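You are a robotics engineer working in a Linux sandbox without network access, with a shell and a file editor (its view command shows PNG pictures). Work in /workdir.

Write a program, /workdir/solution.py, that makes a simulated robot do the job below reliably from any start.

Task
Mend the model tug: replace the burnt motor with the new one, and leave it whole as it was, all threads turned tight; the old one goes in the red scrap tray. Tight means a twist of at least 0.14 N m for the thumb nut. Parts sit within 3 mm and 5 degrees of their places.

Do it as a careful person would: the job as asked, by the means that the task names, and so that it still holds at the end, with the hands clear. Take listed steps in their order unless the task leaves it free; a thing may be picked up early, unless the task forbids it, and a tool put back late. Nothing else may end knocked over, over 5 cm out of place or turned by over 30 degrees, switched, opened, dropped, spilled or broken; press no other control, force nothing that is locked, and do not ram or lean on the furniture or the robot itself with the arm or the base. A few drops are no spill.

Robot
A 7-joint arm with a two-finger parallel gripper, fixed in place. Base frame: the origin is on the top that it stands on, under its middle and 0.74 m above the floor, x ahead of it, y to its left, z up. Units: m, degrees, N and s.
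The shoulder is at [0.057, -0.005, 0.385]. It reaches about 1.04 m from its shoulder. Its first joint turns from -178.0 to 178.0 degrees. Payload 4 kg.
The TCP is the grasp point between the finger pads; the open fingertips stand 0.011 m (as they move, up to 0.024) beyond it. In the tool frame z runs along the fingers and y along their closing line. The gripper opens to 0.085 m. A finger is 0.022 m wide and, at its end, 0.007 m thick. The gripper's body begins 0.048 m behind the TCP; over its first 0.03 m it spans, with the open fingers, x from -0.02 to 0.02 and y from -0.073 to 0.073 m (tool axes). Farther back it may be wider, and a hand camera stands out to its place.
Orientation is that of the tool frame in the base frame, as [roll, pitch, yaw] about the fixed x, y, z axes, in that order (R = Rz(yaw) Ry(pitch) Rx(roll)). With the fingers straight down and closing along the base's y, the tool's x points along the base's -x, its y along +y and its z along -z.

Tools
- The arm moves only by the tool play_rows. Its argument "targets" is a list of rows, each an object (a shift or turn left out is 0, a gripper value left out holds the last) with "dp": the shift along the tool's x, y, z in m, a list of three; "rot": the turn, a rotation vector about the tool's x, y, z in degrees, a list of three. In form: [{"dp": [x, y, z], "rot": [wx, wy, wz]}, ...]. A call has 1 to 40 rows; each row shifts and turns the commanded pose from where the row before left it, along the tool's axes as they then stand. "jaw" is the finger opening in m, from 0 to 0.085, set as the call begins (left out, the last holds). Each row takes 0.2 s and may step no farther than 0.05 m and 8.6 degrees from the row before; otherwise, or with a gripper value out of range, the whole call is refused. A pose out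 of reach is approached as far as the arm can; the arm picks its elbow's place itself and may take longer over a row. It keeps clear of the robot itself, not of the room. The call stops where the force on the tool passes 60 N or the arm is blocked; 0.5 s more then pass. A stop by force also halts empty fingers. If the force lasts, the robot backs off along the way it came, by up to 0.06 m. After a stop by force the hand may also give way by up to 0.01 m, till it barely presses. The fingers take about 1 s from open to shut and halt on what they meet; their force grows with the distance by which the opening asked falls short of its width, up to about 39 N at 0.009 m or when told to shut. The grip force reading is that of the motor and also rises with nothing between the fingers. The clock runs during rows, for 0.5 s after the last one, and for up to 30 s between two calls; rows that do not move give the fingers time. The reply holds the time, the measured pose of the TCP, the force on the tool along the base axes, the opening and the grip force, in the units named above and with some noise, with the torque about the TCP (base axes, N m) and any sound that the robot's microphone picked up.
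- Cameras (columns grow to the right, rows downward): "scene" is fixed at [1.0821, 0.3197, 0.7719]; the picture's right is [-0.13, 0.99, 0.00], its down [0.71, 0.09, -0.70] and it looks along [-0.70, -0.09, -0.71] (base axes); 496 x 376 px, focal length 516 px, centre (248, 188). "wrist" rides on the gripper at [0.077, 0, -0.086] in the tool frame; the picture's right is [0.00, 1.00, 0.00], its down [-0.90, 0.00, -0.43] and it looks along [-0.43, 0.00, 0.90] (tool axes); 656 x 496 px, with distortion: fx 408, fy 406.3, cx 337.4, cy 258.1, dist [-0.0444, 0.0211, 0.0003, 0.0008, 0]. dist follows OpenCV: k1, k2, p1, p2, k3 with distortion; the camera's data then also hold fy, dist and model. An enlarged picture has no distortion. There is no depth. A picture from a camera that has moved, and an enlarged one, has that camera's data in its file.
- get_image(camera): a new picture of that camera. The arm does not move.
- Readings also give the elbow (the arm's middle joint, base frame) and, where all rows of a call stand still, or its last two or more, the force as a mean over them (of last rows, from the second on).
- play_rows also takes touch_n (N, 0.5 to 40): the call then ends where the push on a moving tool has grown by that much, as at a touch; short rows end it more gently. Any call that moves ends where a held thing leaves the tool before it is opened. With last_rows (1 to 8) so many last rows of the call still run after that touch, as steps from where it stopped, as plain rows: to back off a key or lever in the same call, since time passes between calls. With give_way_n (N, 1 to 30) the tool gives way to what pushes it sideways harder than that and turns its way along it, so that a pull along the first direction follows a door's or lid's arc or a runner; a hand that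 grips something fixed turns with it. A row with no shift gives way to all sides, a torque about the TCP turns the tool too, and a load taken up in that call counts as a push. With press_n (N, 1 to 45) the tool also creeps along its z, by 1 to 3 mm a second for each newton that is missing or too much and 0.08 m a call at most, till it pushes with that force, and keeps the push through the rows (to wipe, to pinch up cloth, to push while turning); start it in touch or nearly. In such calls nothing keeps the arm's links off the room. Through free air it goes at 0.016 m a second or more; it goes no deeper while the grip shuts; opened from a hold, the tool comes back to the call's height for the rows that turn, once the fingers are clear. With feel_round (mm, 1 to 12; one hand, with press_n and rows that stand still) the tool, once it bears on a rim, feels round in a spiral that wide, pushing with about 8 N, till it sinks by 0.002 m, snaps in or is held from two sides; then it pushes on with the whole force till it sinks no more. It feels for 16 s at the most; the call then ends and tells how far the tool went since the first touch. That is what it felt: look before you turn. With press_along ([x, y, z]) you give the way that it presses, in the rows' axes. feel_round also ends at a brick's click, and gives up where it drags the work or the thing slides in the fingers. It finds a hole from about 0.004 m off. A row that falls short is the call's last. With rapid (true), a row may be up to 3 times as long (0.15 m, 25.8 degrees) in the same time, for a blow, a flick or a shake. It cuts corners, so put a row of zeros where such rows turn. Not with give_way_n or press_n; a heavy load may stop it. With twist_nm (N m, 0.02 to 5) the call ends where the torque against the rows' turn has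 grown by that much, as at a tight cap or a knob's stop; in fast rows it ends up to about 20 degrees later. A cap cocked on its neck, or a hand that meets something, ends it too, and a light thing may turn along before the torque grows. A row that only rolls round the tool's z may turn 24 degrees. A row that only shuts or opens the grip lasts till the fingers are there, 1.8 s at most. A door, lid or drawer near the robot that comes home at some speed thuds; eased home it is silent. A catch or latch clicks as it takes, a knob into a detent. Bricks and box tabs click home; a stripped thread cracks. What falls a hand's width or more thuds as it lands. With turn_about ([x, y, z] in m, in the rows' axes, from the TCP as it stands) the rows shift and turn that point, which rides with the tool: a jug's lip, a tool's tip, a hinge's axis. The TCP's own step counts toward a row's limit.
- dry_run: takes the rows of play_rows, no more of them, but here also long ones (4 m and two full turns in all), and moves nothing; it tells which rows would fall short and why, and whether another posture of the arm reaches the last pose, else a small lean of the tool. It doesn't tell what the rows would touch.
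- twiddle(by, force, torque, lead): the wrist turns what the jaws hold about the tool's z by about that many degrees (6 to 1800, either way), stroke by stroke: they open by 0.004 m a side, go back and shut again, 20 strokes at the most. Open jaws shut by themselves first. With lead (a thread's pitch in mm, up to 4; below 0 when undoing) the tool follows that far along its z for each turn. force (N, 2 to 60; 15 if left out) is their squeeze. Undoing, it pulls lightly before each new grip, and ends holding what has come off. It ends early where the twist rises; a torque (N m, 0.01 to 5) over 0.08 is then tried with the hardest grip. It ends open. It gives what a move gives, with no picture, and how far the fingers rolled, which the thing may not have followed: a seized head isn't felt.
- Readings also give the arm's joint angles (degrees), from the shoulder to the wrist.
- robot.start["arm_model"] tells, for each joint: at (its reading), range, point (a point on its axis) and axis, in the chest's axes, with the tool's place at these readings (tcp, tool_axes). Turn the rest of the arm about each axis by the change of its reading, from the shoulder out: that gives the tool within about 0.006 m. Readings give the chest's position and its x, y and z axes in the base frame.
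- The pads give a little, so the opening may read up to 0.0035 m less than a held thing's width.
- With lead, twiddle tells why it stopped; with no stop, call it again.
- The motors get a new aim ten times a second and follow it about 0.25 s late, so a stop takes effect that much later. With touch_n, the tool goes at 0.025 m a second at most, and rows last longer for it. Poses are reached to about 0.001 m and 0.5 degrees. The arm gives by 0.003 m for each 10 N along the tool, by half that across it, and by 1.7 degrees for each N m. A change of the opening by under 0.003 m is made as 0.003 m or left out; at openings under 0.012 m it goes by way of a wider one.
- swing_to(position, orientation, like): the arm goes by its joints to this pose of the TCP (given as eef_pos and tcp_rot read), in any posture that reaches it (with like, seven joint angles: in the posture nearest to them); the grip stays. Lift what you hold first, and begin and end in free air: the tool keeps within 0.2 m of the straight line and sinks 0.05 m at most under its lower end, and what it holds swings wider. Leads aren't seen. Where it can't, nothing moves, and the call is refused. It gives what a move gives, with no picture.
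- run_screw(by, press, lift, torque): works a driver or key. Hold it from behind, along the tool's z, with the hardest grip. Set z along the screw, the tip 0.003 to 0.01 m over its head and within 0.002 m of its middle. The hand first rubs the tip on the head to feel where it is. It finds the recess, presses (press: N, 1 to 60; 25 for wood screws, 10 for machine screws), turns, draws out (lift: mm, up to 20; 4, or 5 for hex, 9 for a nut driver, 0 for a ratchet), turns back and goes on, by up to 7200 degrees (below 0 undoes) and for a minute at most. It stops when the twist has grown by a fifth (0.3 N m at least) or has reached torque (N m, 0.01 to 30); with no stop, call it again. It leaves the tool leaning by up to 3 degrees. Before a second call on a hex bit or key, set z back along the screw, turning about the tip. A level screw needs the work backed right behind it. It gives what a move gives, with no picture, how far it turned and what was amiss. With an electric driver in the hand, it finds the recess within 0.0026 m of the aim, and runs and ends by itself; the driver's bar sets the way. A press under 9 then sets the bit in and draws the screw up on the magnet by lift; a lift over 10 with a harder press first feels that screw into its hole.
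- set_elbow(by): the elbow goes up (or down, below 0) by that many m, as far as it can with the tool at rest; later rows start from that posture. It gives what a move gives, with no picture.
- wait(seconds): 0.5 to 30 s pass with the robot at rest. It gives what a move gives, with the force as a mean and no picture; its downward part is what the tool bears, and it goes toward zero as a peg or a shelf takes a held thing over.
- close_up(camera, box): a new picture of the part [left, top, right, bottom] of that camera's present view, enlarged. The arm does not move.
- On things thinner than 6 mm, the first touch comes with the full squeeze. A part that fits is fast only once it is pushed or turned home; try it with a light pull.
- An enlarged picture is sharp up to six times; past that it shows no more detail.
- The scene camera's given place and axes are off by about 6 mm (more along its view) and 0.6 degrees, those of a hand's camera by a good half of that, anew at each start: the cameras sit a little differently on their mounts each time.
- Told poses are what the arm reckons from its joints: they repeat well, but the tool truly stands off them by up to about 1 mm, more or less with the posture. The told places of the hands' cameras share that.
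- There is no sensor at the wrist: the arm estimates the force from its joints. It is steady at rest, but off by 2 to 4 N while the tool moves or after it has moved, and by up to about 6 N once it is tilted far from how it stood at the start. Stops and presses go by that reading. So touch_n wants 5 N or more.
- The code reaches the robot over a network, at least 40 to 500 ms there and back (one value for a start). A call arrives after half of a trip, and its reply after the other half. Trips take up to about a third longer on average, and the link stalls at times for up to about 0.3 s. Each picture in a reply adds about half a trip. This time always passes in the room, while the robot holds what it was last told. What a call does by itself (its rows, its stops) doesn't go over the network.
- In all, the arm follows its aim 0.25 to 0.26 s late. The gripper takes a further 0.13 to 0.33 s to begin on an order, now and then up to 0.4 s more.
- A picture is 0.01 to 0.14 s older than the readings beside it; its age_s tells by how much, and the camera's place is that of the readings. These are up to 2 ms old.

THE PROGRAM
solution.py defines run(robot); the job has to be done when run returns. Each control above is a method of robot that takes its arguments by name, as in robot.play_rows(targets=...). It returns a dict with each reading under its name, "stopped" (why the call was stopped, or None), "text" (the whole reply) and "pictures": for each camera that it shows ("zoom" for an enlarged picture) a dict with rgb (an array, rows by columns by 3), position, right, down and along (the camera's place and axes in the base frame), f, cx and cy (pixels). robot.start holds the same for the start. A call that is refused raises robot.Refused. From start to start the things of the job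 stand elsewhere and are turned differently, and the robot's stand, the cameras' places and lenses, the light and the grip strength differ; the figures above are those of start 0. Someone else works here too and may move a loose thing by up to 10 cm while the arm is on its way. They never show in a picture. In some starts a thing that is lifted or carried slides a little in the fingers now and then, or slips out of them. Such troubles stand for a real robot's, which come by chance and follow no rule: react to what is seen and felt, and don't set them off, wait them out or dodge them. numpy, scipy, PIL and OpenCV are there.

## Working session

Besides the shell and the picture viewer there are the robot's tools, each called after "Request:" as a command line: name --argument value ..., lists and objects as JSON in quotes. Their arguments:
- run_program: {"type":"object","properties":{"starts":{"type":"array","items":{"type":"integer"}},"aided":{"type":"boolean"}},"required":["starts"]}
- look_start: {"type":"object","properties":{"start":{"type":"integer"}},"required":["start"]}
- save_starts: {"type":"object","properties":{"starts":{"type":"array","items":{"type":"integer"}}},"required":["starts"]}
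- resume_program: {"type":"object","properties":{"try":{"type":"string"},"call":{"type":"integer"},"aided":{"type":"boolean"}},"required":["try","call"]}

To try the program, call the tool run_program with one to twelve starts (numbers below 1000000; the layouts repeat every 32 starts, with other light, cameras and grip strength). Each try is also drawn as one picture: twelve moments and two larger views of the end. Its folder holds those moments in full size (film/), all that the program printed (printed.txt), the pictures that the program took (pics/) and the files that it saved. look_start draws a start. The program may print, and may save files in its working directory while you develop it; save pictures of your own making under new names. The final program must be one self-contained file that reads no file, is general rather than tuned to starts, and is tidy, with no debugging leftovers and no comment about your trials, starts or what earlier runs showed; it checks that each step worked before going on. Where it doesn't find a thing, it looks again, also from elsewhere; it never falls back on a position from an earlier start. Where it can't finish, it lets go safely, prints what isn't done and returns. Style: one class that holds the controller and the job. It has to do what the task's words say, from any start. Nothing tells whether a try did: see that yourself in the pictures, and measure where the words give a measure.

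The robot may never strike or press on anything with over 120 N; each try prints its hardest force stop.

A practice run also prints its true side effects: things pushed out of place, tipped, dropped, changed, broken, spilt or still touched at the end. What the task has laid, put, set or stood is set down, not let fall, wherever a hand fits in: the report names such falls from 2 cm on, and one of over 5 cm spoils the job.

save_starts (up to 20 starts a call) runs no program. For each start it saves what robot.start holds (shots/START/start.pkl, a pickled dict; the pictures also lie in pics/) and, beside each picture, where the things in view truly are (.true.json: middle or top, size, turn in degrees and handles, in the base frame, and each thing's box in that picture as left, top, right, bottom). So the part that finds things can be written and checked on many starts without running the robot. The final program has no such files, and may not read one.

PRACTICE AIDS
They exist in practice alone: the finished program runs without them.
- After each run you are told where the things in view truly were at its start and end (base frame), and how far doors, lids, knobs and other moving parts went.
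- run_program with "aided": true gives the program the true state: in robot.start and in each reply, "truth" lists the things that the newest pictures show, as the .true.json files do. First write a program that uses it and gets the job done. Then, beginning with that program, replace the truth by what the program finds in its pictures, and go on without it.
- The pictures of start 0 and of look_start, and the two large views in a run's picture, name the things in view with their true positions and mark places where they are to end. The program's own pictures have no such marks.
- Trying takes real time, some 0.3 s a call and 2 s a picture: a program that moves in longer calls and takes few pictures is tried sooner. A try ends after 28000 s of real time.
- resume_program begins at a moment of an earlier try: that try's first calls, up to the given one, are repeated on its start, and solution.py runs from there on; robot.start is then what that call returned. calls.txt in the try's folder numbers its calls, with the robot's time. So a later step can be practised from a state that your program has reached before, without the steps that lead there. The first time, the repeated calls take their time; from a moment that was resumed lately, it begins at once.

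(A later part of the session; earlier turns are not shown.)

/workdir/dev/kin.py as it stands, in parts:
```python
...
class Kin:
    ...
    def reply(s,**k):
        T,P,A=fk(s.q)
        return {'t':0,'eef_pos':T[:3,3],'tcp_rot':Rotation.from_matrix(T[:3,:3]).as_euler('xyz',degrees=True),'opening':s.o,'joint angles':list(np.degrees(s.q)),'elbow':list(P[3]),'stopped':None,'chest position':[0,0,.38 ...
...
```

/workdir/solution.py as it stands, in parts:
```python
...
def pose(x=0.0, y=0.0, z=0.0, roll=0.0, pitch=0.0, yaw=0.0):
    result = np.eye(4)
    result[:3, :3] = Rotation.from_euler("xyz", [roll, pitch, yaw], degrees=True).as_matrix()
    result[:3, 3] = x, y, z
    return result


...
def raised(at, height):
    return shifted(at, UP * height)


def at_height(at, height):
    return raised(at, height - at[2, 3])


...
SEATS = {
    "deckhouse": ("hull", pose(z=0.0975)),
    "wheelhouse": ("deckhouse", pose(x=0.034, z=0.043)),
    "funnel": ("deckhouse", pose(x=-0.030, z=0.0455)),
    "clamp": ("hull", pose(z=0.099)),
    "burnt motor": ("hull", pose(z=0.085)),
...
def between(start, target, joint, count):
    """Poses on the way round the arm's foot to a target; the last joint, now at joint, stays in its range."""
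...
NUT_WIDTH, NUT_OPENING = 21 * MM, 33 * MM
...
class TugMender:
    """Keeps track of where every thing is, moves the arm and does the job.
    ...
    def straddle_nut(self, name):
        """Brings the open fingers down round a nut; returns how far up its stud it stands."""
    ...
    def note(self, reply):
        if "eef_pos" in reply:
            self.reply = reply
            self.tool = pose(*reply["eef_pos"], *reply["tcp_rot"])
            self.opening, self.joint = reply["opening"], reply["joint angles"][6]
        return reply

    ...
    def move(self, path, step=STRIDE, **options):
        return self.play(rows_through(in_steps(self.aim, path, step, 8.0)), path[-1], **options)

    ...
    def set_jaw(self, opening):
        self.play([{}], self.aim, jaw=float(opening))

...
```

```bash
cd /workdir
cat > dev/sc_tight2.py <<'EOF'


def run(robot):
    m = TugMender(robot)
    m.move([at_height(m.aim, 0.25)])
    def truth(camera): return m.robot.get_image(camera=camera).get('truth', [])
    h = [t for t in truth('scene') + truth('wrist') if t['name'] == 'tug hull'][0]
    m.board = hull = pose(*h['centre'][:2], 0, yaw=h['yaw'])
    m.move(between(m.aim, hull @ pose(z=0.25, roll=180), m.joint, 8))
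    for t in truth('wrist'):
        if t['name'] in ('thumb nut', 'new motor', 'blue motor clamp', 'tug hull', 'burnt motor'):
            print(t['name'], t['centre'], 'yaw', t['yaw'], 'tilt', t['tilt'])
    m.world = {'hull': hull}
    for name in ('clamp', 'new motor', 'fore nut', 'aft nut'):
        m.world[name] = hull @ SEATS[name][1]
    m.see_nut = lambda name: 0.0
    def nuts(): return [t['yaw'] for t in truth('wrist') if t['name'] in ('thumb nut', 'tug hull')]
    for name in ('fore nut', 'aft nut'):
        m.straddle_nut(name)
        m.set_jaw(0.0); print(name, 'grip', m.reply['grip_force'], 'yaws before', nuts())
        r = m.note(m.robot.twiddle(by=60, force=60, torque=0.2, lead=1)); m.aim = m.tool
        print('  ', r['stopped'], '| rolled', r['fingers rolled'], '| yaws after', nuts())
        m.set_jaw(NUT_OPENING)
    m.move([raised(m.aim, 0.08)])
EOF
cat final_069.py dev/sc_tight2.py > solution.py && python -m py_compile solution.py && rm -rf __pycache__ && echo ok
```

```text
ok
```

Request:
resume_program --try "runs/069_start1048" --call 637 --aided true

```text
start 1048: the program ran to its end; ended at 1211 s after 24 calls; force stops 0; side effects: none; picture: runs/070_start1048/film.png
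truly, at the start (base frame, m): new motor middle [0.198, 0.354, 0.02], turned -177.0 degrees; tug deckhouse middle [0.093, 0.51, 0.102], turned 90.0 degrees; tug wheelhouse middle [0.093, 0.544, 0.143], turned 90.0 degrees; yellow funnel middle [0.093, 0.48, 0.143], turned 90.0 degrees; tug tray top [0.043, 0.745, 0.014], turned 90.0 degrees; tug hull middle [0.093, 0.51, 0.062], turned 90.0 degrees; tug repair board middle [0.123, 0.51, 0.005], turned 90.0 degrees
truly, at the end (base frame, m): blue motor clamp middle [0.095, 0.51, 0.099], turned 90.0 degrees; tug deckhouse middle [0.234, 0.511, 0.04], turned 75.0 degrees; tug wheelhouse middle [0.242, 0.544, 0.081], turned 75.0 degrees; yellow funnel middle [0.226, 0.482, 0.081], turned 75.0 degrees; thumb nut middle [0.108, 0.47, 0.11], turned -124.0 degrees; thumb nut middle [0.082, 0.55, 0.11], turned 54.0 degrees; burnt motor middle [0.043, 0.742, 0.024], turned 90.0 degrees; tug tray top [0.043, 0.745, 0.014], turned 90.0 degrees; tug hull middle [0.095, 0.51, 0.062], turned 90.0 degrees; tug repair board middle [0.123, 0.51, 0.005], turned 90.0 degrees; red scrap tray middle [0.043, 0.745, 0.021], turned 90.0 degrees; leaflet middle [-0.206, 0.626, 0.133], turned 91.0 degrees
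blue motor clamp [0.095, 0.511, 0.099] yaw 90.0 tilt 0
thumb nut [0.108, 0.47, 0.11] yaw -124.0 tilt 0
thumb nut [0.081, 0.55, 0.11] yaw 54.0 tilt 0
tug hull [0.095, 0.51, 0.062] yaw 90.0 tilt 0
fore nut grip 33.0 yaws before [-124.0, 54.0, 90.0]
   the twist at the wrist rose to the torque asked for | rolled 11.0 | yaws after [-124.0, 54.0, 90.0]
aft nut grip 32.5 yaws before [-124.0, 54.0, 90.0]
   the twist at the wrist rose to the torque asked for | rolled 1.0 | yaws after [-124.0, 54.0, 90.0]
```

Request:
resume_program --try "runs/069_start1052" --call 560 --aided true

```text
start 1052: the program ran to its end; ended at 1087 s after 24 calls; force stops 0; side effects: none; picture: runs/071_start1052/film.png
truly, at the start (base frame, m): new motor middle [0.211, 0.307, 0.02], turned -44.0 degrees; tug deckhouse middle [0.143, 0.51, 0.102], turned 90.0 degrees; tug wheelhouse middle [0.143, 0.544, 0.143], turned 90.0 degrees; yellow funnel middle [0.143, 0.48, 0.143], turned 90.0 degrees; tug tray top [0.093, 0.745, 0.014], turned 90.0 degrees; leaflet middle [-0.153, 0.544, 0.133], turned 87.0 degrees; tug hull middle [0.143, 0.51, 0.062], turned 90.0 degrees; tug repair board middle [0.173, 0.51, 0.005], turned 90.0 degrees
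truly, at the end (base frame, m): blue motor clamp middle [0.144, 0.51, 0.099], turned 90.0 degrees; tug deckhouse middle [0.284, 0.51, 0.04], turned 75.0 degrees; tug wheelhouse middle [0.293, 0.543, 0.081], turned 75.0 degrees; yellow funnel middle [0.276, 0.481, 0.081], turned 75.0 degrees; thumb nut middle [0.158, 0.47, 0.11], turned -8.0 degrees; thumb nut middle [0.131, 0.55, 0.11], turned -54.0 degrees; burnt motor middle [0.093, 0.74, 0.024], turned 90.0 degrees; tug tray top [0.093, 0.745, 0.014], turned 90.0 degrees; tug hull middle [0.144, 0.51, 0.062], turned 90.0 degrees; tug repair board middle [0.173, 0.51, 0.005], turned 90.0 degrees; leaflet middle [-0.153, 0.544, 0.133], turned 87.0 degrees; red scrap tray middle [0.093, 0.745, 0.021], turned 90.0 degrees
blue motor clamp [0.144, 0.51, 0.099] yaw 90.0 tilt 0
thumb nut [0.158, 0.47, 0.11] yaw -8.0 tilt 0
thumb nut [0.131, 0.55, 0.11] yaw -54.0 tilt 0
burnt motor [0.093, 0.74, 0.024] yaw 90.0 tilt 0
tug hull [0.144, 0.51, 0.062] yaw 90.0 tilt 0
fore nut grip 43.0 yaws before [-8.0, -54.0, 90.0]
   the twist at the wrist rose to the torque asked for | rolled 1.0 | yaws after [-8.0, -54.0, 90.0]
aft nut grip 42.6 yaws before [-8.0, -54.0, 90.0]
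   the twist at the wrist rose to the torque asked for | rolled 0.0 | yaws after [-8.0, -54.0, 90.0]
```

Request:
resume_program --try "runs/069_start1058" --call 556 --aided true

```text
start 1058: the program ran to its end; ended at 1048 s after 24 calls; force stops 0; side effects: none; picture: runs/072_start1058/film.png
truly, at the start (base frame, m): new motor middle [0.155, -0.288, 0.02], turned 82.0 degrees; tug deckhouse middle [0.057, -0.51, 0.102], turned -90.0 degrees; tug wheelhouse middle [0.057, -0.544, 0.143], turned -90.0 degrees; yellow funnel middle [0.057, -0.48, 0.143], turned -90.0 degrees; tug tray top [0.107, -0.745, 0.014], turned -90.0 degrees; tug hull middle [0.057, -0.51, 0.062], turned -90.0 degrees; leaflet middle [0.329, -0.553, 0.133], turned -92.0 degrees; tug repair board middle [0.027, -0.51, 0.005], turned -90.0 degrees; red scrap tray middle [0.107, -0.745, 0.021], turned -90.0 degrees
truly, at the end (base frame, m): blue motor clamp middle [0.054, -0.511, 0.099], turned -90.0 degrees; tug deckhouse middle [-0.083, -0.511, 0.04], turned -105.0 degrees; tug wheelhouse middle [-0.092, -0.544, 0.081], turned -105.0 degrees; yellow funnel middle [-0.075, -0.482, 0.081], turned -105.0 degrees; thumb nut middle [0.042, -0.47, 0.11], turned 7.0 degrees; thumb nut middle [0.068, -0.55, 0.11], turned -141.0 degrees; burnt motor middle [0.107, -0.74, 0.024], turned -90.0 degrees; tug tray top [0.107, -0.745, 0.014], turned -90.0 degrees; tug hull middle [0.055, -0.51, 0.062], turned -90.0 degrees; tug repair board middle [0.027, -0.51, 0.005], turned -90.0 degrees; leaflet middle [0.329, -0.553, 0.133], turned -92.0 degrees; red scrap tray middle [0.107, -0.745, 0.021], turned -90.0 degrees
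blue motor clamp [0.054, -0.511, 0.099] yaw -90.0 tilt 0
thumb nut [0.042, -0.47, 0.11] yaw 7.0 tilt 0
thumb nut [0.068, -0.55, 0.11] yaw -141.0 tilt 0
burnt motor [0.107, -0.74, 0.024] yaw -90.0 tilt 0
tug hull [0.055, -0.51, 0.062] yaw -90.0 tilt 0
fore nut grip 41.7 yaws before [7.0, -141.0, -90.0]
   the twist at the wrist rose to the torque asked for | rolled 1.0 | yaws after [7.0, -141.0, -90.0]
aft nut grip 41.4 yaws before [7.0, -141.0, -90.0]
   the twist at the wrist rose to the torque asked for | rolled 11.0 | yaws after [7.0, -141.0, -90.0]
```

```bash
cd /workdir && cp final_069.py solution.py && for d in runs/069_*; do cmp $d/solution.py solution.py || echo DIFF $d; done; python -m py_compile solution.py && rm -rf __pycache__; echo "leftovers:"; grep -n -i -E "DEV ONLY|truth|pickle|[^_a-z]open\(|np\.load|imread|imwrite|TODO|debug|trial|earlier run" solution.py; echo "classes/imports:"; grep -n -E "^class |^import |^from |^def run" solution.py; head -20 solution.py
```

```text
leftovers:
classes/imports:
7:from contextlib import suppress
8:from functools import cache
9:from itertools import islice, product
10:from types import SimpleNamespace
12:import cv2
13:import numpy as np
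14:from numpy.linalg import inv as inverse
15:from scipy.optimize import least_squares
16:from scipy.spatial.transform import Rotation
1140:class TugMender:
2028:def run(robot):
"""Replaces the burnt motor of the model tug and closes the tug again.

Every thing is modelled as a few convex prisms.  The same models serve to find
and measure things in the pictures and to plan grips that touch nothing else.
Poses are 4 x 4 matrices in metres; the shapes are written down in millimetres.
"""
from contextlib import suppress
from functools import cache
from itertools import islice, product
from types import SimpleNamespace

import cv2
import numpy as np
from numpy.linalg import inv as inverse
from scipy.optimize import least_squares
from scipy.spatial.transform import Rotation

MM = 0.001
UP = np.array([0.0, 0.0, 1.0])
```

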